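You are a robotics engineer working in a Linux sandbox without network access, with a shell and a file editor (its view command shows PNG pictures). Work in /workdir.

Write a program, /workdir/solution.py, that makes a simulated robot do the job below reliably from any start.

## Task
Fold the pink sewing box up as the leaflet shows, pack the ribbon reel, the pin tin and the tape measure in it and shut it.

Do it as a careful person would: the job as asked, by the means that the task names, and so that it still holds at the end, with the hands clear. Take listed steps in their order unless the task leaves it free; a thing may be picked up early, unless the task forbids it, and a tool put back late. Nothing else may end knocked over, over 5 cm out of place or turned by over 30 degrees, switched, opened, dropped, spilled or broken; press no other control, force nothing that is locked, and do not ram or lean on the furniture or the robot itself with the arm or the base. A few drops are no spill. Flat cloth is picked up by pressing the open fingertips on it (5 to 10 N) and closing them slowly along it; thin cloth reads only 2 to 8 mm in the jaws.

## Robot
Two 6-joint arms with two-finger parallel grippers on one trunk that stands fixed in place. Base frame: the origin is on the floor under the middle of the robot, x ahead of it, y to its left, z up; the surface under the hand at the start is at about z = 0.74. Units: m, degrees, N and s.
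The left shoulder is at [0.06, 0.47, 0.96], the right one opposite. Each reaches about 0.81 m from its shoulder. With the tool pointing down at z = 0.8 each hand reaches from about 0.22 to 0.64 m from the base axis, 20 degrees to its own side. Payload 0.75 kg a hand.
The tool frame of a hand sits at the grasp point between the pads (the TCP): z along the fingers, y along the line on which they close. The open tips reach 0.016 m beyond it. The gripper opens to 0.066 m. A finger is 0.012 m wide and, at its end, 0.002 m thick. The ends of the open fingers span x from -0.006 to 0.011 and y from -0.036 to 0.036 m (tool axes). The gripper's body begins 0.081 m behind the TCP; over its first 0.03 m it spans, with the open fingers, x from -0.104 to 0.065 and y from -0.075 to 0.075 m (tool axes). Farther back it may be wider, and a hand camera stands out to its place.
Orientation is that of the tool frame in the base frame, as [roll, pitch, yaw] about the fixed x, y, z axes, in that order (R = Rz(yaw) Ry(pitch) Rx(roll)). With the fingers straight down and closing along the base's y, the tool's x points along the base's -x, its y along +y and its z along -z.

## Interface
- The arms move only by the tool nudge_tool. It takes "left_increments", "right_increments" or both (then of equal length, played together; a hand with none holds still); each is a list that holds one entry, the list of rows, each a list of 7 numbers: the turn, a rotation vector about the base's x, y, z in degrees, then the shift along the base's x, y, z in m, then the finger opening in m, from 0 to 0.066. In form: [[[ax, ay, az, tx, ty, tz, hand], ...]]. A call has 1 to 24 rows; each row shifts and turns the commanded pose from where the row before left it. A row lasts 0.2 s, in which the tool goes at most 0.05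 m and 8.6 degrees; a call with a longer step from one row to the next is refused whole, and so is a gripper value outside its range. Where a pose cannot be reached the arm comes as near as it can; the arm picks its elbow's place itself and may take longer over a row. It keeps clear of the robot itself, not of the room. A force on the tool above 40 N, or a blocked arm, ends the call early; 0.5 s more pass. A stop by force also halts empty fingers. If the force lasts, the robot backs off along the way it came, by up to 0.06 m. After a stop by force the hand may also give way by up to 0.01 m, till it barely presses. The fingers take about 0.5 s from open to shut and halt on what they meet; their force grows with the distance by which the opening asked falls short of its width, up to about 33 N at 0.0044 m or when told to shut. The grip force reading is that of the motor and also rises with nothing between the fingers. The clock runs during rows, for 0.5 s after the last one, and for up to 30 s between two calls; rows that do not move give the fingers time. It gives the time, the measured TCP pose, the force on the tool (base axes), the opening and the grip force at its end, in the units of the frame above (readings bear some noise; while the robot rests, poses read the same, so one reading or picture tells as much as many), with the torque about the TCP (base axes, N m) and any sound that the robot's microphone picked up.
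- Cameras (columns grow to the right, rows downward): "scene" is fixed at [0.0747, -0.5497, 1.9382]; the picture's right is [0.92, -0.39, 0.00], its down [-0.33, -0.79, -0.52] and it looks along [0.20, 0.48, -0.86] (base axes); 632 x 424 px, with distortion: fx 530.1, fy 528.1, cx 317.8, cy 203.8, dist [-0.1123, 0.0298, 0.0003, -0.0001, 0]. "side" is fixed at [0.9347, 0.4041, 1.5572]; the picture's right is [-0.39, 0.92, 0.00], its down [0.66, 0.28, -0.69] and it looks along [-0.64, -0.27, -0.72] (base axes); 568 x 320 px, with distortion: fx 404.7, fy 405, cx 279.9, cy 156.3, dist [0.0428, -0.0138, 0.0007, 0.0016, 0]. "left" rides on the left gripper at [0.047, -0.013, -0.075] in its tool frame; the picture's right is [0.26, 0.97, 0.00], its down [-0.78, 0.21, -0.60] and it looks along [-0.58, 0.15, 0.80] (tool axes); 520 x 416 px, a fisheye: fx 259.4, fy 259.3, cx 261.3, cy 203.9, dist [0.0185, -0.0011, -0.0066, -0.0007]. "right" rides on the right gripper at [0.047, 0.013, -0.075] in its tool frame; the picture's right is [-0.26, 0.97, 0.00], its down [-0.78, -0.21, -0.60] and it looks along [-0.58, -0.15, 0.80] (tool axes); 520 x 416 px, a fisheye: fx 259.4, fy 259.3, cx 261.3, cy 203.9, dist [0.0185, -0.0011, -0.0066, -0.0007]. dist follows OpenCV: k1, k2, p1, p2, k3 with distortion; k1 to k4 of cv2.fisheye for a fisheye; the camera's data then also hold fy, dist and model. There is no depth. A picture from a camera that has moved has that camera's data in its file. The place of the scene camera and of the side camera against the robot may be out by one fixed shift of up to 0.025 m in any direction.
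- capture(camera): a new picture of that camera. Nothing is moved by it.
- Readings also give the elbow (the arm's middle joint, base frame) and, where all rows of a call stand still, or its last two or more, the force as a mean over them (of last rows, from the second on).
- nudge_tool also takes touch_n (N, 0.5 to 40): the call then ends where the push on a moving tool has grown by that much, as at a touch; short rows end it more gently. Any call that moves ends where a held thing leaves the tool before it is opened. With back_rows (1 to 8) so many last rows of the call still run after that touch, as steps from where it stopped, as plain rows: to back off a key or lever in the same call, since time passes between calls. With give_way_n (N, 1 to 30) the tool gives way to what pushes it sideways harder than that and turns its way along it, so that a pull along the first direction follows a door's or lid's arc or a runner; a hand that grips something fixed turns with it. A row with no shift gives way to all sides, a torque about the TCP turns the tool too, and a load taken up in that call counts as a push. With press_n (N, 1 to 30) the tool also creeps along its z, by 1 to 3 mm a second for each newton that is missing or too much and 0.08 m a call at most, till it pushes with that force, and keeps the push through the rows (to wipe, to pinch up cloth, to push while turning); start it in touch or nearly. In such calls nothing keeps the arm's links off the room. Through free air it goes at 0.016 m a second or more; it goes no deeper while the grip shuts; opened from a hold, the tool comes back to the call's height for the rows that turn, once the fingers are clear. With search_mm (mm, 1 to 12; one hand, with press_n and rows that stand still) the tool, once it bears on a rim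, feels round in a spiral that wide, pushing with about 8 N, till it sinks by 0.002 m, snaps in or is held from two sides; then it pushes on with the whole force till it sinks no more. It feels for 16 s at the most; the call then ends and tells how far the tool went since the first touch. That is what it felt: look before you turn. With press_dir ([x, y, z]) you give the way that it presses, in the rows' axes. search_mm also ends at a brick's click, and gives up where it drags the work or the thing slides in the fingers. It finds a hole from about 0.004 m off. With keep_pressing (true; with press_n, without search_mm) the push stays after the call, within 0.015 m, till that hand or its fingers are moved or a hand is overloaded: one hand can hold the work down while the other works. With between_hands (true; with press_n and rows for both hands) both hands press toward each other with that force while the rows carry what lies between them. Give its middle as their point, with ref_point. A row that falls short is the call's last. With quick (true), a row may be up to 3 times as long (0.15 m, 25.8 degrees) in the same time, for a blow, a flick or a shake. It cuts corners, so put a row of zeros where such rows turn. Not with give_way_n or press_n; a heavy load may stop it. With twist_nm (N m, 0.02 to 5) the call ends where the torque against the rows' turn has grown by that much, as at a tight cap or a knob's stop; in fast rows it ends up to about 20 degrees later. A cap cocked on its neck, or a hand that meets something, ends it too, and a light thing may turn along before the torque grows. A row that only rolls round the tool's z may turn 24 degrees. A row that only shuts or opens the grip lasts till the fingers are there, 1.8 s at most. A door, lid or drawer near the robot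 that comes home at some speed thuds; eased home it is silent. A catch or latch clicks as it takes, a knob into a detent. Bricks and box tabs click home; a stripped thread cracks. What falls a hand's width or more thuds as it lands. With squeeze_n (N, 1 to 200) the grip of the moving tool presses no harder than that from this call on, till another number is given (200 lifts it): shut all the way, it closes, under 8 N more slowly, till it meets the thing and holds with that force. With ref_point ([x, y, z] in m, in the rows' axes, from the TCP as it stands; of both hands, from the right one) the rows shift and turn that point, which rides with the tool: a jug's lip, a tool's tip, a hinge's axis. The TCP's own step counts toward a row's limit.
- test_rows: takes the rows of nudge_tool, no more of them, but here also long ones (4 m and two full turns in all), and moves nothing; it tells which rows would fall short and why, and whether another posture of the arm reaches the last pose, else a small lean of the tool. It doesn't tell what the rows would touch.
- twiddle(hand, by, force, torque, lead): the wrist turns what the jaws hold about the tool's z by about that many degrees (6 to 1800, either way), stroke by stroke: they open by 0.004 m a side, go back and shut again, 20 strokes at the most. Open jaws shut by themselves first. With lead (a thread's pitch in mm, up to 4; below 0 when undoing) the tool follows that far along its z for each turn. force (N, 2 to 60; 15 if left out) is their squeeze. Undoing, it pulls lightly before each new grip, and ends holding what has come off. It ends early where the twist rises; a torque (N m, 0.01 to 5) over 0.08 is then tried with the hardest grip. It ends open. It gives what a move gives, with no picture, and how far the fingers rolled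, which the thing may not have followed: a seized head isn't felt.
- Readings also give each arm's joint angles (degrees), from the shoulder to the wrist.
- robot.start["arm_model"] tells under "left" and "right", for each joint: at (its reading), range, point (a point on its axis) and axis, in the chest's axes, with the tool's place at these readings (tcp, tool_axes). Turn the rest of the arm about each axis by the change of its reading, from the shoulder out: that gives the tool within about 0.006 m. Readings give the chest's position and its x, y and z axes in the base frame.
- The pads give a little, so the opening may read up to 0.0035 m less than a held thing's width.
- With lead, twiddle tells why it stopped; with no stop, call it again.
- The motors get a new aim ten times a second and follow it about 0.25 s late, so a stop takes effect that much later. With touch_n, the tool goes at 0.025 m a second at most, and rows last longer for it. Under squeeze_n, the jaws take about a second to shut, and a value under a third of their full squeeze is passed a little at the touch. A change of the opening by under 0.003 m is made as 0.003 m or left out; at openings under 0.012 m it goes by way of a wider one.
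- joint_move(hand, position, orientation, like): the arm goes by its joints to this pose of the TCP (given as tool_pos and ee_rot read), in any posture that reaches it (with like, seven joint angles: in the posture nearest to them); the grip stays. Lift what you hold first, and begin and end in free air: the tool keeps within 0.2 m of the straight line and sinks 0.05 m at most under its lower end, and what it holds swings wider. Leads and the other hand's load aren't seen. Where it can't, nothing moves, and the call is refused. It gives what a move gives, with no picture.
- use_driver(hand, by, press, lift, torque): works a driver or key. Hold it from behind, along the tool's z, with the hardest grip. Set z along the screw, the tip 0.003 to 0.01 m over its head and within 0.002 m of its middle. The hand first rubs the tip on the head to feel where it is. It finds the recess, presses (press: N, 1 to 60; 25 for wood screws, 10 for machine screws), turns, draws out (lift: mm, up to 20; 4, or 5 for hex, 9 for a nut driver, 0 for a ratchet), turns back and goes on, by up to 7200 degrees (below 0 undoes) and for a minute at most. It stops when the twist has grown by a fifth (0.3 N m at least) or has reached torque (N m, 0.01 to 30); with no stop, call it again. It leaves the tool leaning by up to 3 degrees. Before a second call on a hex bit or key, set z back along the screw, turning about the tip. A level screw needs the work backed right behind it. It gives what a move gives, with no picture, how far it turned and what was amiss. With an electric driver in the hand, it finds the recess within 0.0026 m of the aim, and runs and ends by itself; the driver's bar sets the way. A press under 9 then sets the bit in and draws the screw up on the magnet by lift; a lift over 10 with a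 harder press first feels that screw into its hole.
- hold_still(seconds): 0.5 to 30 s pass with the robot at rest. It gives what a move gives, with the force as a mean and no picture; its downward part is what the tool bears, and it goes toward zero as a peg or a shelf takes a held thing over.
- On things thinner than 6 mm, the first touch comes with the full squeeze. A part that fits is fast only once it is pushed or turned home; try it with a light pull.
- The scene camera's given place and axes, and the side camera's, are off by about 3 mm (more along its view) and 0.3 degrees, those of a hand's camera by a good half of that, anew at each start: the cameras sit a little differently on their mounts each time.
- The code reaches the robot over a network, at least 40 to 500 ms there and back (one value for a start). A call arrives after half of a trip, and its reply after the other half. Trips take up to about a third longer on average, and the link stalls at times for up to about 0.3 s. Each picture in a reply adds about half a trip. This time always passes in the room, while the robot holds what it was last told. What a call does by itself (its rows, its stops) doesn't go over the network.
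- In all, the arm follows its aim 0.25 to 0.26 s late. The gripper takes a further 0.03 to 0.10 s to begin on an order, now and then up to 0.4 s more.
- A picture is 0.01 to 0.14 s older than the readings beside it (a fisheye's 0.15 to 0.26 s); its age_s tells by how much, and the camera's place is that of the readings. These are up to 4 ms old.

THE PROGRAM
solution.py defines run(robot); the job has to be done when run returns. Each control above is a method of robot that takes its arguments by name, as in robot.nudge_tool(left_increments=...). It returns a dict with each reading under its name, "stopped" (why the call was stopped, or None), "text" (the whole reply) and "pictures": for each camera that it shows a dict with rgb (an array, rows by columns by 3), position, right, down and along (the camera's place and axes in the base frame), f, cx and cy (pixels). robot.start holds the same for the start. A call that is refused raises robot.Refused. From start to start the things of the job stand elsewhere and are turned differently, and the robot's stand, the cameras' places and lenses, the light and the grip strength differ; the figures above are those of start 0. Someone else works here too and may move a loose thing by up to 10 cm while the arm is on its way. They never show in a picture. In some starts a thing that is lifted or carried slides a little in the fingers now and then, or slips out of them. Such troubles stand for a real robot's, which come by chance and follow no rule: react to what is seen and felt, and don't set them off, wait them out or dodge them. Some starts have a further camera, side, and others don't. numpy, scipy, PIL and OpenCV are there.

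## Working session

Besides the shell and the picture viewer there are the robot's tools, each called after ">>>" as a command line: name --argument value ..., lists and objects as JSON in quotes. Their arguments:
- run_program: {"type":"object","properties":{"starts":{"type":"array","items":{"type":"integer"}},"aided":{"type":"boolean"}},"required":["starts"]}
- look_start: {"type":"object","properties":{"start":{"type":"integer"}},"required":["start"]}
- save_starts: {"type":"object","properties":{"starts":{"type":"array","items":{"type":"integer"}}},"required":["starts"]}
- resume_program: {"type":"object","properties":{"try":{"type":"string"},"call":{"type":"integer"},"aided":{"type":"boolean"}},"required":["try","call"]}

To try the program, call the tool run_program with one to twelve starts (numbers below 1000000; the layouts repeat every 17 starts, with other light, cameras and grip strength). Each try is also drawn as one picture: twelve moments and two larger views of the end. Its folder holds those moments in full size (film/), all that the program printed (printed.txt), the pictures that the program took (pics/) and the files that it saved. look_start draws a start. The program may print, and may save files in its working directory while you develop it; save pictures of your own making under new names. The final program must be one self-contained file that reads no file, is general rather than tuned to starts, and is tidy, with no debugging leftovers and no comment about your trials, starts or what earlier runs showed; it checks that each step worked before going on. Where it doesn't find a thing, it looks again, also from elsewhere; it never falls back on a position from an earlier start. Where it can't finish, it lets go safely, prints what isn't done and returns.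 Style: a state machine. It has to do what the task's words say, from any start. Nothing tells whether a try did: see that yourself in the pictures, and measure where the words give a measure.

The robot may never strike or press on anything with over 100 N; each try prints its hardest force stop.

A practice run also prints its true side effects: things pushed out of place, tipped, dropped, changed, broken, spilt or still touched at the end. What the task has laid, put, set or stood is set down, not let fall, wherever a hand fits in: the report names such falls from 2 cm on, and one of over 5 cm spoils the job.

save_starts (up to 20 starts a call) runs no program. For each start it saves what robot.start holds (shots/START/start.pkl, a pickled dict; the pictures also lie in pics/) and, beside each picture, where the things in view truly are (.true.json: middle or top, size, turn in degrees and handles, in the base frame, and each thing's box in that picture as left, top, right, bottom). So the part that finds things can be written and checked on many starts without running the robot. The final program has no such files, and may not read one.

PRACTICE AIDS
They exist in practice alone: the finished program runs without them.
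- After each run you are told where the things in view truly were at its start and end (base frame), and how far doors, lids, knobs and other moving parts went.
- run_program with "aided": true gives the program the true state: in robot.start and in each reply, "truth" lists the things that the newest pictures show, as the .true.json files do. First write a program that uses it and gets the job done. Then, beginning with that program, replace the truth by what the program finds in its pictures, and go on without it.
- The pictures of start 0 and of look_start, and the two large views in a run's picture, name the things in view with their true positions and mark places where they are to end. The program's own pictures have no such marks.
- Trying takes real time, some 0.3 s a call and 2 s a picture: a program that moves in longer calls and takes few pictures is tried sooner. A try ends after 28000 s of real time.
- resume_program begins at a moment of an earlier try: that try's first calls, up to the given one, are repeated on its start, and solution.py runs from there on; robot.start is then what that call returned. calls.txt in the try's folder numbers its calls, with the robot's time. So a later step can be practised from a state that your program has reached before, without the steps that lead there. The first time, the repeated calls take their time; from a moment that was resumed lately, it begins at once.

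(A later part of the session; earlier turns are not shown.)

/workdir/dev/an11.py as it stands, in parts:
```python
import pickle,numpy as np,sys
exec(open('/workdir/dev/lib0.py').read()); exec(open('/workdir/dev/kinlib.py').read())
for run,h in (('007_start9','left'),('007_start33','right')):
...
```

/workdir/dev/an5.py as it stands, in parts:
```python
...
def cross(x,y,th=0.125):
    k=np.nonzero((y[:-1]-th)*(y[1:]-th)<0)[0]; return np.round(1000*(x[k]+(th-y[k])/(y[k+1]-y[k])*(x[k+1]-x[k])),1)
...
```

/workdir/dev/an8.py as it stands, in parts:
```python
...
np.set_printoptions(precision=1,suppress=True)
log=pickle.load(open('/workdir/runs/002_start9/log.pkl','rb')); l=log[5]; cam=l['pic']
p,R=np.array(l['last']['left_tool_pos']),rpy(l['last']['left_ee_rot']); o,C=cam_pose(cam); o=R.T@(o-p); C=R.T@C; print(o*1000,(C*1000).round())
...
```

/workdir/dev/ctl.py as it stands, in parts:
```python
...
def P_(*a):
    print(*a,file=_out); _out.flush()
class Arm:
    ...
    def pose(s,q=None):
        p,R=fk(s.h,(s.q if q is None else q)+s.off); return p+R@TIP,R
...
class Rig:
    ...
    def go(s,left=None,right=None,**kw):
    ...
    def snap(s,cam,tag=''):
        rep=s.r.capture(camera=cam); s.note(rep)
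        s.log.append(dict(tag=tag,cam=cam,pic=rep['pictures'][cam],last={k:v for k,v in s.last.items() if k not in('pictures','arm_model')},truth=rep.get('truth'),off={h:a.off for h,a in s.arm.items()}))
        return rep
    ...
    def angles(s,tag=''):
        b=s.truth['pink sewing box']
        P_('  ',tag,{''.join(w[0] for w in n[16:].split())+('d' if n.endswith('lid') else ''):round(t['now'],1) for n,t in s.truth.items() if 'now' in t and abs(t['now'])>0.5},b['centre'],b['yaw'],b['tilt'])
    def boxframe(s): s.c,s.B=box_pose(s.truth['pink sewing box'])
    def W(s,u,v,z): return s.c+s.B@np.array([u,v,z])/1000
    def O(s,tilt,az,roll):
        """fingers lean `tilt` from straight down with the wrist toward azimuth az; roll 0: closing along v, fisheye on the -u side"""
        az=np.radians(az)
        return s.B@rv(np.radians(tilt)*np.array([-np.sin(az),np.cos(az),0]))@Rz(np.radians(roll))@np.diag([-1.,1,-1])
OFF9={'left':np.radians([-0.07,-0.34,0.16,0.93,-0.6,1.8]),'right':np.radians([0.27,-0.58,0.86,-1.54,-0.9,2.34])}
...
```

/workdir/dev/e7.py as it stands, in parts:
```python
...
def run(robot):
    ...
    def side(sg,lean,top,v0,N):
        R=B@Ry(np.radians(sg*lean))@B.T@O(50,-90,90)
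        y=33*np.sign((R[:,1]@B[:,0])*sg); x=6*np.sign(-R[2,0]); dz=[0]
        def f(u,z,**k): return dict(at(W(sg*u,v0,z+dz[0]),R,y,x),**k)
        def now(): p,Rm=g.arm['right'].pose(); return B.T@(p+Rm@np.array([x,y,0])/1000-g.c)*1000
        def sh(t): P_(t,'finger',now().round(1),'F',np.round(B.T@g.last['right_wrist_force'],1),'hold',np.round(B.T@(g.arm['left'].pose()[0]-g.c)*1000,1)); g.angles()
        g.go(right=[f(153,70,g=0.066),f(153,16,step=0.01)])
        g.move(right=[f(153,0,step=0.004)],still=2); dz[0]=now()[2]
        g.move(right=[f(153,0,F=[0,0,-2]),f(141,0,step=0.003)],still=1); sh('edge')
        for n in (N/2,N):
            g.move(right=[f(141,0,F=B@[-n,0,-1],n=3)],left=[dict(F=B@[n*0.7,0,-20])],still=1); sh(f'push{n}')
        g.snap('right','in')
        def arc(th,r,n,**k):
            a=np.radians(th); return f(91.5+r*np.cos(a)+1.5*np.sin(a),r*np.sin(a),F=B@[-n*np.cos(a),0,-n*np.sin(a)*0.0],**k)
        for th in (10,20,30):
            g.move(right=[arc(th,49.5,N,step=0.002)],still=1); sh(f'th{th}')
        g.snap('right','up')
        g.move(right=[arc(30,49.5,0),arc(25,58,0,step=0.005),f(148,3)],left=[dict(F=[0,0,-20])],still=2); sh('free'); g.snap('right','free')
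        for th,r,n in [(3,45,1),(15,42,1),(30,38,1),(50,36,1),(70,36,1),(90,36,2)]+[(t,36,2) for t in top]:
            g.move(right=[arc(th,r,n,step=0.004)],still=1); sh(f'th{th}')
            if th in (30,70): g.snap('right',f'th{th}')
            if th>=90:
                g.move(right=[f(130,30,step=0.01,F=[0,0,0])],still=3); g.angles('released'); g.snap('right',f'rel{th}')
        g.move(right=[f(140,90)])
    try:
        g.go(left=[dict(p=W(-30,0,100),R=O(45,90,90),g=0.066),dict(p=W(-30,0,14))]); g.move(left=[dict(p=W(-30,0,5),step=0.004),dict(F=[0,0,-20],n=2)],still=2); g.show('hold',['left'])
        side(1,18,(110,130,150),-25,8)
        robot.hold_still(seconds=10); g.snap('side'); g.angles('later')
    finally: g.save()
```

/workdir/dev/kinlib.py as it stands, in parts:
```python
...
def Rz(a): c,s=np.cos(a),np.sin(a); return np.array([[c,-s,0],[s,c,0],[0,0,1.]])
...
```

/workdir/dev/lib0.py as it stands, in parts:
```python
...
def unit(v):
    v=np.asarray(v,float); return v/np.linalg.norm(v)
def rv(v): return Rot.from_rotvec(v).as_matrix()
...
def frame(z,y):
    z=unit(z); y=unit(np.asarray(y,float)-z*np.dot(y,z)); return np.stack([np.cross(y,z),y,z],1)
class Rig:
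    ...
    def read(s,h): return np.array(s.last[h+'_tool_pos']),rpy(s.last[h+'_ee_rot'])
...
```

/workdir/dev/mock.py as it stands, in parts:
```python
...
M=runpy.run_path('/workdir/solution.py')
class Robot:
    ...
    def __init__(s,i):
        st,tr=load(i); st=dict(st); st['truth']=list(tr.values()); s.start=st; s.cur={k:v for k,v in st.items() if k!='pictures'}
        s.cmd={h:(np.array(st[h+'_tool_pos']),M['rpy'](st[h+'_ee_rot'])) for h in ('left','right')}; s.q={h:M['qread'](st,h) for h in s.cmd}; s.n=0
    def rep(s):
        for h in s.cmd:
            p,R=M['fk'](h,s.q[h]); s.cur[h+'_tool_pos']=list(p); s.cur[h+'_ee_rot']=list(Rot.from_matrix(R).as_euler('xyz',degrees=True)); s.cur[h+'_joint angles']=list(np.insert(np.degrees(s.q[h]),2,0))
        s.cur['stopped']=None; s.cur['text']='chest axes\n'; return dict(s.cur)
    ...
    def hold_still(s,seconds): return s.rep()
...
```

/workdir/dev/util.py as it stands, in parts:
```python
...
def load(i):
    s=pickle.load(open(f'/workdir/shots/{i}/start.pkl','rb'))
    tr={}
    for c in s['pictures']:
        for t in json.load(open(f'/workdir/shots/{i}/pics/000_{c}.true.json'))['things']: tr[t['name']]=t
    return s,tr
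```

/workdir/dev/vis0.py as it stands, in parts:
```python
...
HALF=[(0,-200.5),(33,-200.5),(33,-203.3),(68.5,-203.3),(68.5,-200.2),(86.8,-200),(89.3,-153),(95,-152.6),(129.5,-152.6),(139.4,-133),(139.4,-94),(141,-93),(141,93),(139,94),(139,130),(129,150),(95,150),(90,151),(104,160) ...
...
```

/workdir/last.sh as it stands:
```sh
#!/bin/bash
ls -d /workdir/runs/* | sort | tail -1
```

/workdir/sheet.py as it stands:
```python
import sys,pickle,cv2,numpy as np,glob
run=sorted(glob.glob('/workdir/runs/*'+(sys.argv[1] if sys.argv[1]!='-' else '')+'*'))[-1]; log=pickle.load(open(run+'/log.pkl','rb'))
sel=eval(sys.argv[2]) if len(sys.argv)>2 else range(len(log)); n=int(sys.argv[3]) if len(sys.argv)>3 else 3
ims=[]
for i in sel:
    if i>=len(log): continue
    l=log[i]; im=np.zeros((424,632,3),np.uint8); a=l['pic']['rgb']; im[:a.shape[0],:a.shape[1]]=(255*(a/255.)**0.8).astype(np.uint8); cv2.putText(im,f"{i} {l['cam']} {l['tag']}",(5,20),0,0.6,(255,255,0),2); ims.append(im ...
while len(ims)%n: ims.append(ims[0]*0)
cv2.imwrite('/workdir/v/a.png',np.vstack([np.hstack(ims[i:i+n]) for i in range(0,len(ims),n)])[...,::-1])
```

>>> run_program --starts '[9]' --aided true

```text
start 9: the program ran to its end; ended at 72 s after 39 calls; force stops 0; side effects: sewing box is still touched; picture: runs/011_start9/film.png
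truly, at the start (base frame, m): pink sewing box middle [0.355, 0.049, 0.741], turned -3.0 degrees; ribbon reel middle [0.357, -0.297, 0.753], turned 52.0 degrees; pink sewing box inside top [0.355, 0.051, 0.743], turned -3.0 degrees; pin tin middle [0.432, -0.336, 0.753], turned 66.0 degrees; tape measure middle [0.508, -0.373, 0.753], turned 72.0 degrees; notions tray middle [0.432, -0.336, 0.744], turned 62.0 degrees; pink sewing box left side middle [0.239, 0.055, 0.741], turned to 0.0 degrees (shut 90.0, open 0.0); pink sewing box left front ear middle [0.232, -0.067, 0.741], turned to -0.0 degrees (shut 90.0, open 0.0); pink sewing box front wall middle [0.348, -0.072, 0.741], turned to -0.0 degrees (shut 90.0, open 0.0); pink sewing box wall top middle [0.347, -0.1, 0.741], turned to -0.0 degrees (shut 90.0, open 0.0); pink sewing box inner wall middle [0.346, -0.127, 0.741], turned to 0.0 degrees (shut 90.0, open 0.0); pink sewing box left back ear middle [0.245, 0.176, 0.741], turned to 0.0 degrees (shut 90.0, open 0.0); pink sewing box back wall middle [0.361, 0.17, 0.741], turned to -0.0 degrees (shut 90.0, open 0.0); pink sewing box right side middle [0.471, 0.043, 0.741], turned to 0.0 degrees (shut 90.0, open 0.0); pink sewing box right front ear middle [0.464, -0.079, 0.741], turned to -0.0 degrees (shut 90.0, open 0.0); pink sewing box right back ear middle [0.476, 0.164, 0.741], turned to 0.0 degrees (shut 90.0, open 0.0)
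truly, at the end (base frame, m): pink sewing box middle [0.354, 0.049, 0.741], turned -3.0 degrees; ribbon reel middle [0.357, -0.297, 0.753], turned 52.0 degrees; pink sewing box inside top [0.354, 0.05, 0.743], turned -3.0 degrees; pin tin middle [0.432, -0.336, 0.753], turned 66.0 degrees; tape measure middle [0.508, -0.373, 0.753], turned 72.0 degrees; pink sewing box left side middle [0.238, 0.055, 0.741], turned to 0.0 degrees (shut 90.0, open 0.0); pink sewing box right side middle [0.459, 0.043, 0.762], turned to 57.3 degrees (shut 90.0, open 0.0); pink sewing box back wall middle [0.361, 0.17, 0.741], turned to 0.0 degrees (shut 90.0, open 0.0); pink sewing box right front ear middle [0.452, -0.079, 0.762], turned to -0.0 degrees (shut 90.0, open 0.0); pink sewing box front wall middle [0.348, -0.072, 0.741], turned to -0.0 degrees (shut 90.0, open 0.0); pink sewing box left back ear middle [0.245, 0.176, 0.741], turned to 0.0 degrees (shut 90.0, open 0.0); pink sewing box left front ear middle [0.232, -0.067, 0.742], turned to -0.0 degrees (shut 90.0, open 0.0); pink sewing box wall top middle [0.346, -0.1, 0.742], turned to -0.0 degrees (shut 90.0, open 0.0); pink sewing box right back ear middle [0.465, 0.164, 0.762], turned to 0.0 degrees (shut 90.0, open 0.0); pink sewing box inner wall middle [0.345, -0.128, 0.742], turned to -0.0 degrees (shut 90.0, open 0.0); pink sewing box lid middle [0.367, 0.286, 0.741], turned to -0.0 degrees (shut 90.0, open 0.0)
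truly, parts that move: pink sewing box left side turns from 90 (shut) to 0 (open) degrees: 0 at the start, 0 to 0 on the way, 0 at the end; pink sewing box left front ear turns from 90 (shut) to 0 (open) degrees: -0 at the start, -0 to -0 on the way, -0 at the end; pink sewing box front wall turns from 90 (shut) to 0 (open) degrees: -0 at the start, -0 to -0 on the way, -0 at the end; pink sewing box wall top turns from 90 (shut) to 0 (open) degrees: -0 at the start, -0 to -0 on the way, -0 at the end; pink sewing box inner wall turns from 90 (shut) to 0 (open) degrees: 0 at the start, 0 to 0 on the way, -0 at the end; pink sewing box left back ear turns from 90 (shut) to 0 (open) degrees: 0 at the start, 0 to 0 on the way, 0 at the end; pink sewing box back wall turns from 90 (shut) to 0 (open) degrees: -0 at the start, -0 to -0 on the way, 0 at the end; pink sewing box right side turns from 90 (shut) to 0 (open) degrees: 0 at the start, 0 to 115.3 on the way, 57.3 at the end
```

```bash
cd /workdir && tail -n +12 $(./last.sh)/out.txt | cut -c1-170; python3 sheet.py - "range(1,10)"
```

```text
th30 finger [134.8 -26.1  32. ] F [24.7  9.3 -7.2] hold [-30.    0.3   4.8]
    {'rs': 31.8} [0.355, 0.049, 0.741] -3.0 0
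free finger [147.4 -27.3   6.6] F [-13.1 -10.5   5.9] hold [-29.9   0.5   4.8]
    {'rs': 10.5} [0.355, 0.049, 0.741] -3.0 0
th3 finger [139.  -25.4  11.4] F [17.9 13.4 -8. ] hold [-29.9   0.5   4.8]
    {'rs': 15.0} [0.355, 0.049, 0.741] -3.0 0
th15 finger [136.9 -25.7  16.9] F [17.7 13.2 -9.8] hold [-29.9   0.5   4.8]
    {'rs': 21.8} [0.355, 0.049, 0.741] -3.0 0
th30 finger [131.9 -26.4  26.3] F [20.5 14.3 -8.8] hold [-30.2   0.3   4.8]
    {'rs': 33.8} [0.354, 0.049, 0.741] -3.0 0
th50 finger [123.8 -26.7  35.7] F [19.2 12.2 -7.8] hold [-30.2   0.3   4.8]
    {'rs': 48.8} [0.354, 0.049, 0.741] -3.0 0
th70 finger [113.8 -26.7  43.1] F [17.1 12.1 -6.8] hold [-30.2   0.3   4.8]
    {'rs': 63.2} [0.354, 0.049, 0.741] -3.0 0
th90 finger [103.8 -26.8  46.9] F [16.4 12.1 -7.6] hold [-30.2   0.3   4.8]
    {'rs': 76.3} [0.354, 0.049, 0.741] -3.0 0
   released {'rs': 40.4} [0.354, 0.049, 0.741] -3.0 0
th110 finger [ 96.1 -29.5  49.1] F [16.5 10.8 -3.9] hold [-30.2   0.3   4.8]
    {'rs': 87.0} [0.354, 0.049, 0.741] -3.0 0
   released {'rs': 42.3} [0.354, 0.049, 0.741] -3.0 0
th130 finger [ 87.1 -29.4  42.4] F [14.9  9.9 -5. ] hold [-30.2   0.3   4.8]
    {'rs': 100.5} [0.354, 0.049, 0.741] -3.0 0
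   released {'rs': 49.8} [0.354, 0.049, 0.741] -3.0 0
th150 finger [ 81.1 -29.6  33.7] F [17.  12.2 -5.9] hold [-30.3   0.3   4.8]
    {'rs': 115.3} [0.354, 0.049, 0.741] -3.0 0
   released {'rs': 57.3} [0.354, 0.049, 0.741] -3.0 0
   later {'rs': 57.3} [0.354, 0.049, 0.741] -3.0 0
```

```bash
cd /workdir && cat > dev/devrig.py <<'EOF'
import base64,copy
class Counted:
    def __init__(s,r,n): s.r=r; s.n=n; s.start=r.start; s.Refused=r.Refused
    def __getattr__(s,k):
        f=getattr(s.r,k)
        def call(*a,**kw): s.n+=1; return f(*a,**kw)
        return call
_Rig=Rig
class Rig(_Rig):
    def __init__(s,robot):
        s.states={}; st=pickle.loads(base64.b64decode(RESUME)) if RESUME else None
        if st and 'left_tool_pos' not in robot.start: robot.start.update(st['last'])
        super().__init__(Counted(robot,st['n'] if st else 0))
        if st:
            for h in s.arm: s.arm[h].__dict__.update(st['arm'][h])
            s.c,s.B=st['c'],st['B']; s.truth={**st['truth'],**s.truth}
    def keep(s): s.states[s.r.n]=copy.deepcopy(dict(n=s.r.n,arm={h:a.__dict__ for h,a in s.arm.items()},c=getattr(s,'c',None),B=getattr(s,'B',None),truth=s.truth,last={k:v for k,v in s.last.items() if k not in('pictures','arm_model','truth')}))
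    def move(s,*a,**k): r=super().move(*a,**k); s.keep(); return r
    def mark(s,t): s.keep(); P_('== call',s.r.n,t)
    def save(s): super().save(); pickle.dump(s.states,open('states.pkl','wb'))
EOF
cat > mk.sh <<'EOF'
#!/bin/bash
# mk.sh eN.py [run call]
cd /workdir/dev
python3 - "$2" "$3" > /tmp/res.py <<'PY'
import sys,pickle,base64,glob
if sys.argv[1]:
    st=pickle.load(open(sorted(glob.glob('/workdir/runs/'+sys.argv[1]+'*'))[-1]+'/states.pkl','rb'))[int(sys.argv[2])]
    print('RESUME=',repr(base64.b64encode(pickle.dumps(st)).decode()))
else: print('RESUME=None')
PY
cat lib0.py kinlib.py vis0.py ctl.py /tmp/res.py devrig.py $1 > ../solution.py
cd ..; python3 dev/mock.py ${L:-9} 2>&1 | tail -${T:-6}
EOF
python3 - <<'EOF'
s=open('/workdir/dev/mock.py').read()
s=s.replace("        s.cmd={h:(np.array","        if M.get('RESUME'):\n            import pickle,base64; z=pickle.loads(base64.b64decode(M['RESUME'])); st.update(z['last']); s.cur.update(z['last']); st['truth']=list(z['truth'].values()); s.cur['truth']=st['truth']\n        s.cmd={h:(np.array")
s=s.replace("    def rep(s):","        if M.get('RESUME'): s.cmd={h:z['arm'][h]['cmd'] for h in s.cmd}\n    def rep(s):")
open('/workdir/dev/mock.py','w').write(s)
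s=open('/workdir/dev/e7.py').read()
a=s.index("        for th,r,n in [(3"); b=s.index("        g.move(right=[f(140,90)])")
s=s[:a]+'''        g.move(right=[arc(th,r,n,step=0.006) for th,r,n in [(3,45,1),(15,42,2),(30,38,3),(50,36,3),(70,36,3),(90,34,3),(120,32,3)]],still=1); sh('120')
        g.move(right=[f(130,30,step=0.01,F=[0,0,0]),f(140,90)]); g.mark('side up'); g.angles()
        R=O(45,-90,90); y=0; x=6*np.sign(-R[2,0]); dz[0]=4
        g.go(right=[f(140,90,g=0),f(140,25)])
        for th in (130,150,165,180,190):
            ws=[]
            for t in list(range(50,th,15))+[th]:
                a=np.radians(t); ws.append(f(91.5+32*np.cos(a)+4*np.sin(a),32*np.sin(a)-3*np.cos(a),F=B@[-4*np.sin(a),0,5*np.cos(a)*(t>90)],step=0.008))
            g.move(right=ws,still=2); sh(f'th{th}'); g.snap('left',f'th{th}')
            g.move(right=[w|dict(F=[0,0,0],step=0.015) for w in ws[::-1]]+[f(135,25)],still=2); g.angles('released')
        g.mark('over'); g.snap('left','rel')
'''+s[b:]
s=s.replace('W(-30,0,','W(-45,0,').replace("for th in (10,20,30)","for th in (10,25)").replace("arc(30,49.5,0),arc(25,58","arc(25,49.5,0),arc(22,58")
open('/workdir/dev/e8.py','w').write(s)
EOF
./mk.sh e8.py
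```

```text
start 9 calls 28 time 80.2
```

>>> run_program --starts '[9]' --aided true

```text
start 9: the program ran to its end; ended at 90 s after 40 calls; force stops 0; side effects: sewing box is still touched; picture: runs/012_start9/film.png
truly, at the start (base frame, m): pink sewing box middle [0.355, 0.049, 0.741], turned -3.0 degrees; ribbon reel middle [0.357, -0.297, 0.753], turned 52.0 degrees; pink sewing box inside top [0.355, 0.051, 0.743], turned -3.0 degrees; pin tin middle [0.432, -0.336, 0.753], turned 66.0 degrees; tape measure middle [0.508, -0.373, 0.753], turned 72.0 degrees; notions tray middle [0.432, -0.336, 0.744], turned 62.0 degrees; pink sewing box left side middle [0.239, 0.055, 0.741], turned to 0.0 degrees (shut 90.0, open 0.0); pink sewing box left front ear middle [0.232, -0.067, 0.741], turned to -0.0 degrees (shut 90.0, open 0.0); pink sewing box front wall middle [0.348, -0.072, 0.741], turned to -0.0 degrees (shut 90.0, open 0.0); pink sewing box wall top middle [0.347, -0.1, 0.741], turned to -0.0 degrees (shut 90.0, open 0.0); pink sewing box inner wall middle [0.346, -0.127, 0.741], turned to 0.0 degrees (shut 90.0, open 0.0); pink sewing box left back ear middle [0.245, 0.176, 0.741], turned to 0.0 degrees (shut 90.0, open 0.0); pink sewing box back wall middle [0.361, 0.17, 0.741], turned to -0.0 degrees (shut 90.0, open 0.0); pink sewing box right side middle [0.471, 0.043, 0.741], turned to 0.0 degrees (shut 90.0, open 0.0); pink sewing box right front ear middle [0.464, -0.079, 0.741], turned to -0.0 degrees (shut 90.0, open 0.0); pink sewing box right back ear middle [0.476, 0.164, 0.741], turned to 0.0 degrees (shut 90.0, open 0.0)
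truly, at the end (base frame, m): pink sewing box middle [0.352, 0.048, 0.741], turned -4.0 degrees; ribbon reel middle [0.357, -0.297, 0.753], turned 52.0 degrees; pink sewing box inside top [0.352, 0.049, 0.743], turned -4.0 degrees; pin tin middle [0.432, -0.336, 0.753], turned 66.0 degrees; pink sewing box left side middle [0.236, 0.055, 0.742], turned to 0.0 degrees (shut 90.0, open 0.0); pink sewing box right side middle [0.447, 0.041, 0.766], turned to 81.8 degrees (shut 90.0, open 0.0); pink sewing box back wall middle [0.36, 0.169, 0.741], turned to 0.0 degrees (shut 90.0, open 0.0); pink sewing box left back ear middle [0.245, 0.176, 0.742], turned to 0.0 degrees (shut 90.0, open 0.0); pink sewing box right front ear middle [0.44, -0.081, 0.766], turned to -1.2 degrees (shut 90.0, open 0.0); pink sewing box front wall middle [0.344, -0.073, 0.742], turned to 0.0 degrees (shut 90.0, open 0.0); pink sewing box left front ear middle [0.228, -0.067, 0.742], turned to 0.0 degrees (shut 90.0, open 0.0); pink sewing box wall top middle [0.342, -0.101, 0.742], turned to -0.0 degrees (shut 90.0, open 0.0); pink sewing box right back ear middle [0.456, 0.162, 0.766], turned to -1.2 degrees (shut 90.0, open 0.0); pink sewing box inner wall middle [0.341, -0.128, 0.742], turned to -0.0 degrees (shut 90.0, open 0.0); sewing box leaflet middle [0.684, 0.11, 0.873], turned -105.0 degrees; pink sewing box lid middle [0.368, 0.284, 0.742], turned to -0.0 degrees (shut 90.0, open 0.0)
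truly, parts that move: pink sewing box left side turns from 90 (shut) to 0 (open) degrees: 0 at the start, 0 to 0 on the way, 0 at the end; pink sewing box left front ear turns from 90 (shut) to 0 (open) degrees: -0 at the start, -0 to -0 on the way, 0 at the end; pink sewing box front wall turns from 90 (shut) to 0 (open) degrees: -0 at the start, -0 to -0 on the way, 0 at the end; pink sewing box wall top turns from 90 (shut) to 0 (open) degrees: -0 at the start, -0 to -0 on the way, -0 at the end; pink sewing box inner wall turns from 90 (shut) to 0 (open) degrees: 0 at the start, 0 to 0 on the way, -0 at the end; pink sewing box left back ear turns from 90 (shut) to 0 (open) degrees: 0 at the start, 0 to 0 on the way, 0 at the end; pink sewing box back wall turns from 90 (shut) to 0 (open) degrees: -0 at the start, -0 to -0 on the way, 0 at the end; pink sewing box right side turns from 90 (shut) to 0 (open) degrees: 0 at the start, 0 to 139.8 on the way, 81.8 at the end
```

```bash
cd /workdir && tail -n +8 $(./last.sh)/out.txt | cut -c1-170; python3 sheet.py - "range(3,9)"
```

```text
th10 finger [140.5 -25.3  17.3] F [28.2 12.9 -9.2] hold [-45.1   1.2   4.7]
    {'rs': 13.1} [0.355, 0.049, 0.741] -3.0 0
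th25 finger [136.7 -25.4  27.8] F [24.6 10.5 -7.4] hold [-45.1   1.2   4.7]
    {'rs': 26.4} [0.355, 0.049, 0.741] -3.0 0
free finger [148.8 -25.9   6.5] F [-12.4 -10.6   5.7] hold [-45.    1.3   4.6]
    {'rs': 7.4} [0.355, 0.049, 0.741] -3.0 0
120 finger [ 98.5 -29.7  46.8] F [14.3  7.7 -3.3] hold [-47.1   0.9   4.8]
    {'rs': 79.7} [0.352, 0.048, 0.741] -4.0 0
== call 18 side up
    {'rs': 38.6} [0.352, 0.048, 0.741] -4.0 0
th130 finger [ 71.  -22.5  41.1] F [9.9 7.2 0.2] hold [-47.    0.9   4.7]
    {'rs': 122.2} [0.352, 0.048, 0.741] -4.0 0
   released {'rs': 57.3} [0.352, 0.048, 0.741] -4.0 0
th150 finger [ 68.  -24.8  28.7] F [10.3  8.3  9.1] hold [-46.9   0.9   4.7]
    {'rs': 137.8, 'rfe': -5.9, 'rbe': -5.9} [0.352, 0.048, 0.741] -4.0 0
   released {'rs': 73.2, 'rfe': -0.7, 'rbe': -0.7} [0.352, 0.048, 0.741] -4.0 0
th165 finger [ 69.  -23.9  27.6] F [ 8.7  4.7 12.5] hold [-46.9   0.9   4.7]
    {'rs': 138.9, 'rfe': -8.5, 'rbe': -8.5} [0.352, 0.048, 0.741] -4.0 0
   released {'rs': 77.9, 'rfe': -0.9, 'rbe': -0.9} [0.352, 0.048, 0.741] -4.0 0
th180 finger [ 71.4 -23.3  24.9] F [ 7.8  4.1 14.5] hold [-46.9   0.9   4.7]
    {'rs': 139.7, 'rfe': -10.5, 'rbe': -10.4} [0.352, 0.048, 0.741] -4.0 0
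   released {'rs': 80.5, 'rfe': -1.2, 'rbe': -1.2} [0.352, 0.048, 0.741] -4.0 0
th190 finger [ 75.  -22.8  21.7] F [-0.4 -4.9 16.9] hold [-46.9   0.9   4.7]
    {'rs': 139.8, 'rfe': -10.9, 'rbe': -10.9} [0.352, 0.048, 0.741] -4.0 0
   released {'rs': 81.8, 'rfe': -1.2, 'rbe': -1.2} [0.352, 0.048, 0.741] -4.0 0
== call 36 over
   later {'rs': 81.8, 'rfe': -1.2, 'rbe': -1.2} [0.352, 0.048, 0.741] -4.0 0
```

```bash
cd /workdir && cat > dev/an12.py <<'EOF'
import sys,numpy as np,cv2
sys.path.insert(0,'dev'); from util import *
exec(open('dev/lib0.py').read()); exec(open('dev/kinlib.py').read()); exec(open('dev/vis0.py').read())
ims=[]
for i in range(17):
    s,t=load(i); b=t['pink sewing box']; tr=t['notions tray']
    im=np.full((400,300,3),255,np.uint8); px=lambda P:np.round(np.c_[(P[:,0]-0.05)*380,(0.68-P[:,1])*350*380/350*0.92]).astype(np.int32)
    px=lambda P:np.round(np.c_[(P[:,0]-0.02)*340,(0.68-P[:,1])*340]).astype(np.int32)
    H=np.array(HALF)/1000; poly=np.vstack([H,H[::-1]*[-1,1]])@Rz(np.radians(b['yaw']))[:2,:2].T+b['centre'][:2]
    cv2.fillPoly(im,[px(poly)],(200,170,250))
    def rect(o): return np.array([[1,1],[1,-1],[-1,-1],[-1,1]])*np.array(o['size'][:2])/2@Rz(np.radians(o['yaw']))[:2,:2].T+o['centre'][:2]
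    T=rect(tr); cv2.fillPoly(im,[px(T)],(150,150,150))
    lf=[v for k,v in t.items() if 'leaflet' in k]
    for o in lf: cv2.polylines(im,[px(rect(o))],True,(255,0,0))
    cv2.polylines(im,[px(np.array([[0.175,-0.6],[0.175,0.6]]))],False,(0,0,0))
    for r,c in ((0.57,(0,160,0)),(0.72,(0,0,255))):
        for y in (0.47,-0.47): cv2.circle(im,tuple(int(x) for x in px(np.array([[0.06,y]]))[0]),int(r*340),c,1)
    cv2.putText(im,str(i),(5,20),0,0.7,(0,0,0),2); ims.append(im)
    print(i,b['centre'][:2],b['yaw'],'tray top corner',T[T[:,1].argmax()].round(2),[ (o['centre'],o['size'],o['yaw']) for o in lf],[k for k in t if not any(w in k for w in('pink','reel','tin','tape','tray','leaflet'))])
ims.append(ims[0]*0); cv2.imwrite('v/a.png',np.vstack([np.hstack(ims[i:i+6]) for i in (0,6,12)]))
EOF
python3 dev/an12.py
```

```text
0 [0.34, 0.191] 9.0 tray top corner [ 0.5  -0.05] [] []
1 [0.434, 0.162] 10.0 tray top corner [ 0.63 -0.11] [] []
2 [0.386, 0.127] -16.0 tray top corner [ 0.32 -0.18] [] []
3 [0.462, 0.097] 13.0 tray top corner [ 0.49 -0.15] [] []
4 [0.326, 0.126] 20.0 tray top corner [ 0.42 -0.16] [] ['black test lead', 'red test lead']
5 [0.355, 0.1] 15.0 tray top corner [ 0.26 -0.21] [] []
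6 [0.477, 0.201] -2.0 tray top corner [ 0.34 -0.05] [] []
7 [0.439, 0.14] 25.0 tray top corner [ 0.53 -0.16] [] []
8 [0.355, 0.109] 9.0 tray top corner [ 0.39 -0.16] [] []
9 [0.355, 0.049] -3.0 tray top corner [ 0.35 -0.22] [] []
10 [0.453, 0.109] -3.0 tray top corner [ 0.42 -0.15] [] []
11 [0.459, 0.173] -8.0 tray top corner [ 0.29 -0.11] [] []
12 [0.446, 0.192] -2.0 tray top corner [ 0.44 -0.12] [] []
13 [0.35, 0.156] 28.0 tray top corner [ 0.46 -0.12] [] []
14 [0.478, 0.197] -1.0 tray top corner [ 0.5  -0.08] [] []
15 [0.404, 0.082] -2.0 tray top corner [ 0.52 -0.18] [] ['black test lead']
16 [0.5, 0.267] -9.0 tray top corner [0.36 0.01] [] []
```

View /workdir/v/a.png

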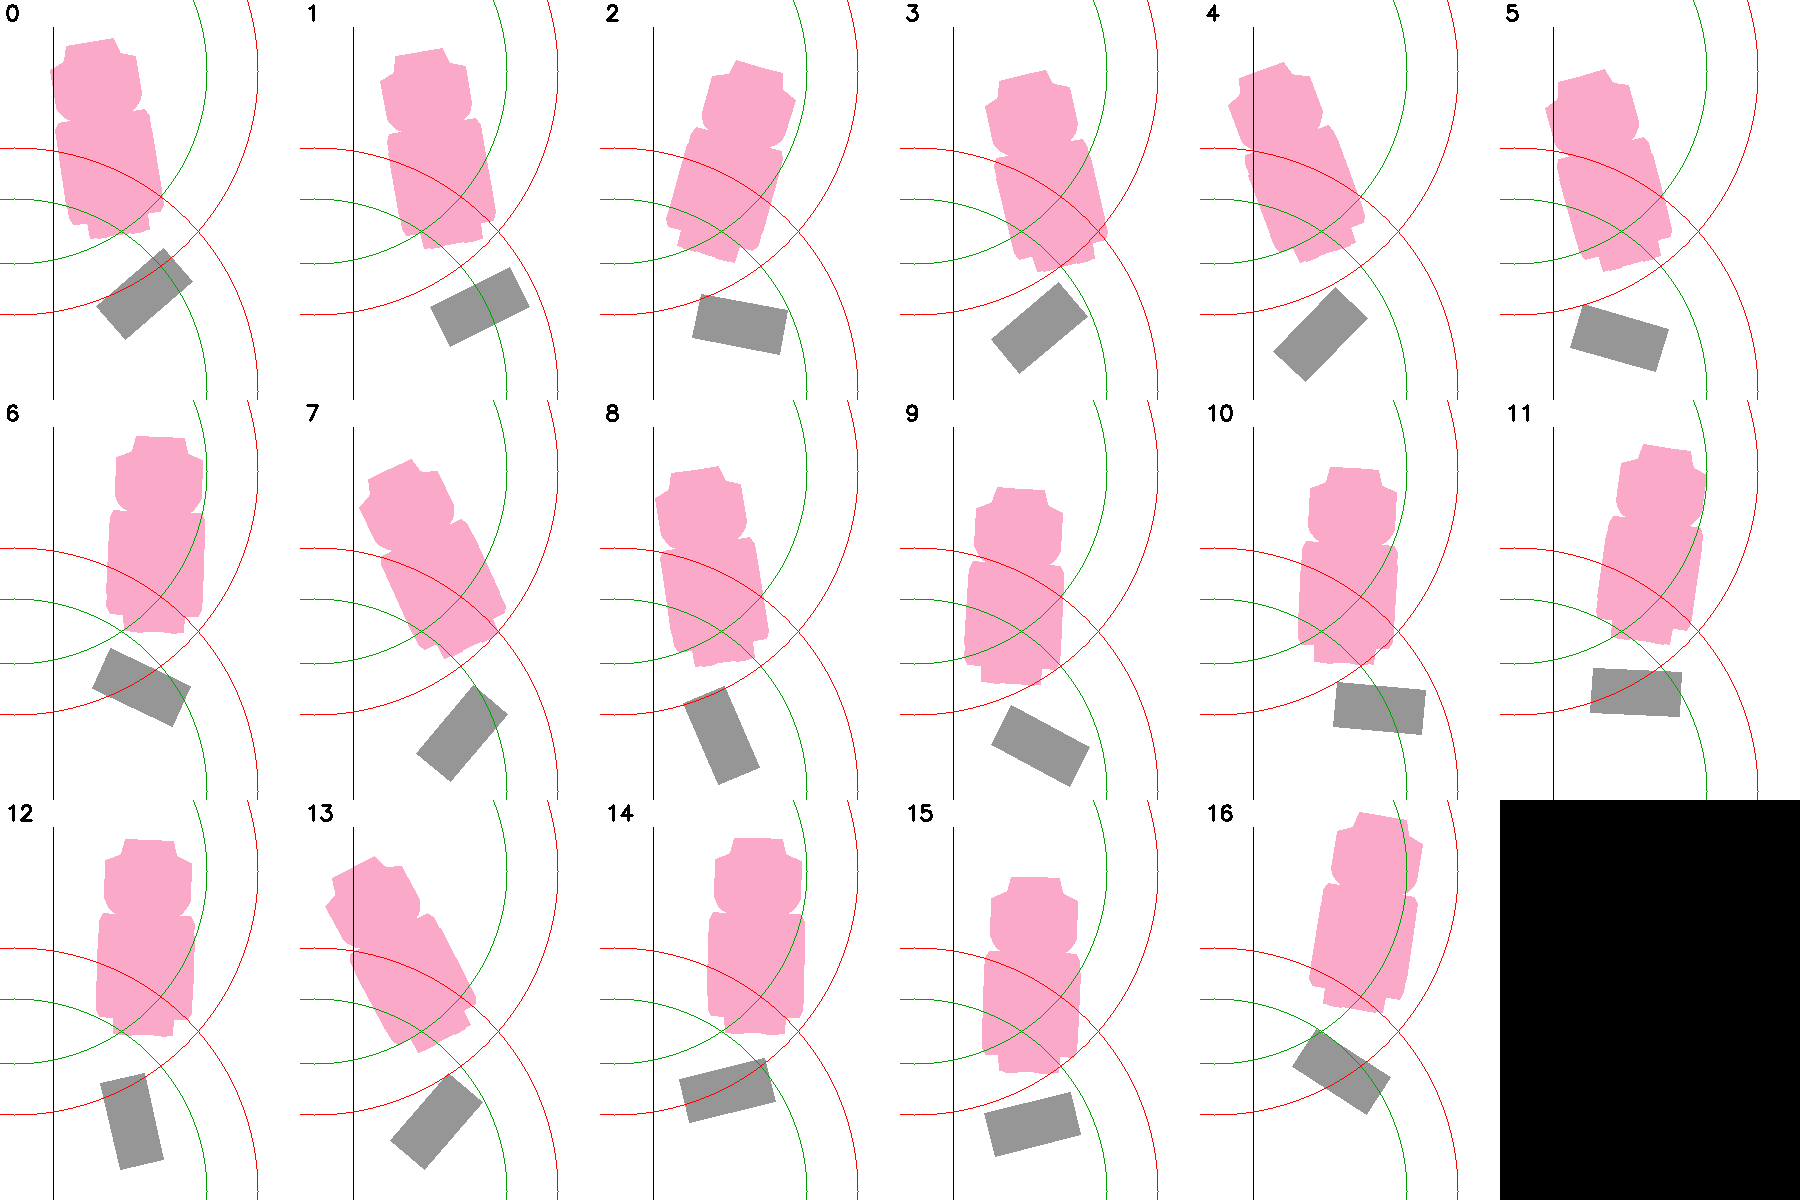

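```bash
cd /workdir && cat dev/an9.py && python3 dev/an9.py
```

```text
for f in ('lib0','kinlib','vis0'): exec(open(f'/workdir/dev/{f}.py').read())
import util,json
P,N=outline_points(HALF)
def top(cam,pose,z):
    x=np.arange(0.9,0.0,-0.002); y=np.arange(0.75,-0.6,-0.002); Y,X=np.meshgrid(y,x); uv=project(cam,np.stack([X,Y,np.full_like(X,z)],-1),pose).astype(np.float32)
    im=cv2.remap(cam['rgb'],uv[...,0],uv[...,1],cv2.INTER_LINEAR)
    for a in np.arange(0,0.9,0.1): cv2.line(im,(0,int((0.9-a)/0.002)),(675,int((0.9-a)/0.002)),(0,255,255),1); cv2.putText(im,f'{a:.1f}',(0,int((0.9-a)/0.002)-2),0,0.4,(255,255,0))
    for a in np.arange(-0.4,0.8,0.2): cv2.line(im,(int((0.75-a)/0.002),0),(int((0.75-a)/0.002),450),(0,255,255),1); cv2.putText(im,f'{a:.1f}',(int((0.75-a)/0.002),10),0,0.4,(255,255,0))
    return im
ims=[]
for i,c,z in ((4,'scene',0.833),(14,'scene',0.833),(4,'scene',0.74),(13,'scene',0.74),(16,'scene',0.74),(2,'scene',0.74),(0,'scene',0.74),(14,'scene',0.74),(12,'scene',0.74)):
    s,tr=util.load(i); cam=s['pictures'][c]; cc,B=box_pose(tr['pink sewing box']); o,C=cam_pose(cam)
    from scipy.optimize import least_squares
    fit_flat(cam,(B.T@(o-cc),B.T@C),P,N); Q,n,t=cam['obs']
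    r=least_squares(lambda x:np.r_[((project(cam,cc+Q@B.T,(o+x[:3],rv(x[3:])@C))-t)*n).sum(1),x[3:]/0.005,x[:3]/0.02],np.zeros(6),loss='soft_l1'); print(i,r.x)
    im=top(cam,(o+r.x[:3],rv(r.x[3:])@C),z); cv2.putText(im,f'{i} z={z}',(30,40),0,0.8,(255,255,0),2); ims.append(im)
cv2.imwrite('/workdir/v/a.png',np.vstack([np.hstack(ims[i:i+3]) for i in (0,3,6)])[...,::-1])
4 [-0.0102  0.0037  0.0068 -0.0007  0.0025 -0.0003]
14 [ 0.0095 -0.0101  0.0026 -0.0022 -0.004   0.001 ]
4 [-0.0102  0.0037  0.0068 -0.0007  0.0025 -0.0003]
13 [ 0.0002 -0.0108  0.0054  0.0031  0.0031  0.0022]
16 [ 0.0017  0.0084  0.0081 -0.0015  0.0025 -0.0087]
2 [ 0.0174 -0.0027  0.0116 -0.0053  0.0065  0.0042]
0 [ 0.0108  0.0066  0.0074 -0.0032 -0.0009 -0.0057]
14 [ 0.0095 -0.0101  0.0026 -0.0022 -0.004   0.001 ]
12 [ 0.0066  0.0075  0.0084 -0.0023  0.0032 -0.0017]
```

View /workdir/v/a.png

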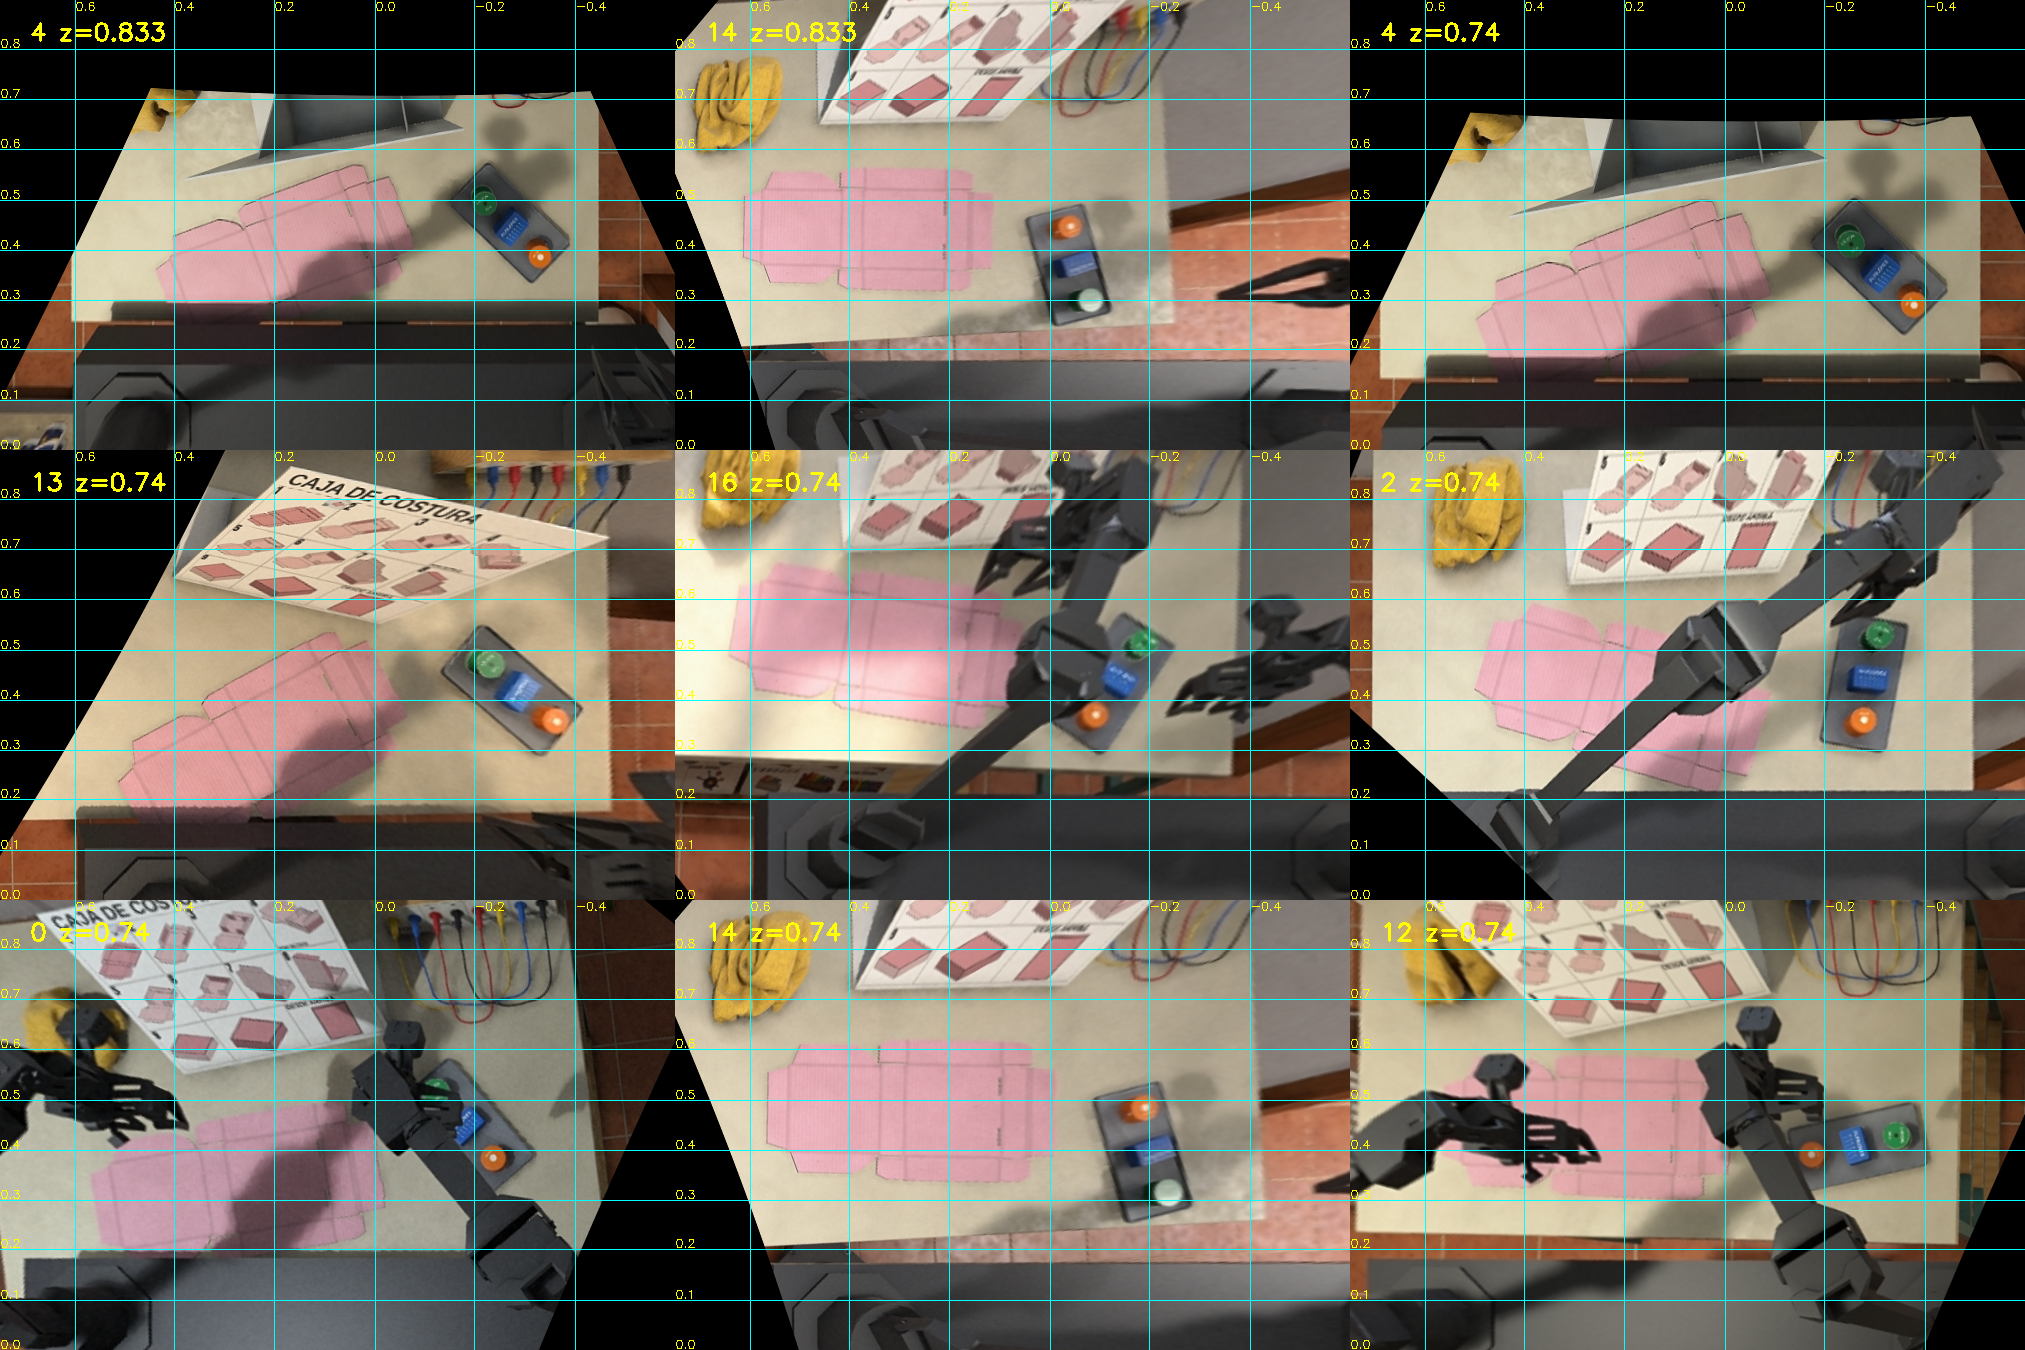

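```bash
cd /workdir && cat > dev/e9.py <<'EOF'
class Flap:
    def __init__(s,g,h,u,v,out,L,flip=1,lean=0):
        s.g=g; s.h=h; s.o=np.array([u,v,0.]); s.e=np.array([*out,0.]); s.L=L; s.flip=flip; s.lean=lean; s.dz=0
    def jaws(s,si,hi,so,ho,**k):
        g=s.g; a=s.o+s.e*si+[0,0,hi+s.dz]; b=s.o+s.e*so+[0,0,ho+s.dz]; y=unit(b-a); n=np.cross(s.e,[0,0,1.]); z=np.cross(y,n); z*=-np.sign(z[2])
        R=g.B@rv(y*np.radians(s.lean))@frame(z,y*s.flip)
        return dict(p=g.W(*(a+b)/2),R=R,g=min(0.066,np.linalg.norm(b-a)/1000),**k)
    def pinch(s,th,r,w,**k):
        c,n=np.cos(np.radians(th)),np.sin(np.radians(th)); w2=max(w,0.01)/2
        return s.jaws(r*c-w2*n,1.5+r*n+w2*c,r*c+w2*n,1.5+r*n-w2*c,**k)
    def tips(s):
        g=s.g; p,R=g.arm[s.h].pose(); w=g.last[s.h+'_opening']/2; out=[]
        for k in (-1,1):
            d=g.B.T@(p+R[:,1]*k*s.flip*w-g.c)*1000-s.o; out+=[d@s.e,d[2]-s.dz]
        return np.array(out)
    def go(s,*w,**k): s.g.go(**{s.h:list(w)},**k)
    def move(s,*w,**k): return s.g.move(**{s.h:list(w)},**k)
    def sh(s,t): g=s.g; P_(t,s.tips().round(1),'o',g.last[s.h+'_opening'],'gf',g.last[s.h+'_grip_force'],'F',np.round(g.B.T@g.last[s.h+'_wrist_force'],1)); g.angles()
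def run(robot):
    g=Rig(robot); g.boxframe(); W,O=g.W,g.O; B=g.B
    for h in OFF9: g.arm[h].off=OFF9[h]
    try:
        f=Flap(g,'left',86,250,(1,0),40.5,flip=1); L=f.L; J=f.jaws
        f.go(J(L-61,66,L+4,60),J(L-61,16,L+4,10,step=0.01)); g.snap('left','pre')
        f.move(J(L-61,1,L+4,-5,step=0.004),still=2); f.dz=f.tips()[3]; f.sh(f'down {f.dz:.1f}')
        f.move(J(L-61,6,L+4,0,F=[0,0,-1]),J(L-66,6,L-1,0,step=0.003),still=1); f.sh('edge'); g.mark('edge')
        D=[0,0,-14]
        f.move(J(L-66,6,L-1,0,F=D,n=2),J(L-63,3,L-1,0,n=3),still=1); f.sh('land'); g.snap('left','land')
        for th,si in ((2,-19),(5,-16),(12,-13),(25,-10),(40,-7)):
            a=np.radians(th); f.move(J(si,3,L*np.cos(a),L*np.sin(a),n=4),still=1); f.sh(f'th{th}')
            if th in (12,40): g.snap('left',f'th{th}')
        robot.hold_still(seconds=4); g.mark('lifted')
        f.move(J(-7,3,L*np.cos(a)+8,L*np.sin(a)+7,n=3),J(-12,3,L+5,7,n=4),still=1); f.sh('released'); g.snap('left','rel'); g.mark('rel')
        for so in (38,34,30,26,20,12,4):
            f.move(J(-8 if so>10 else -2,3,so,5 if so>10 else 3.2,n=3),still=1); f.sh(f'so{so}')
        g.snap('left','shut')
    finally: g.save()
EOF
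./mk.sh e9.py
```

```text
start 9 calls 18 time 33.2
```

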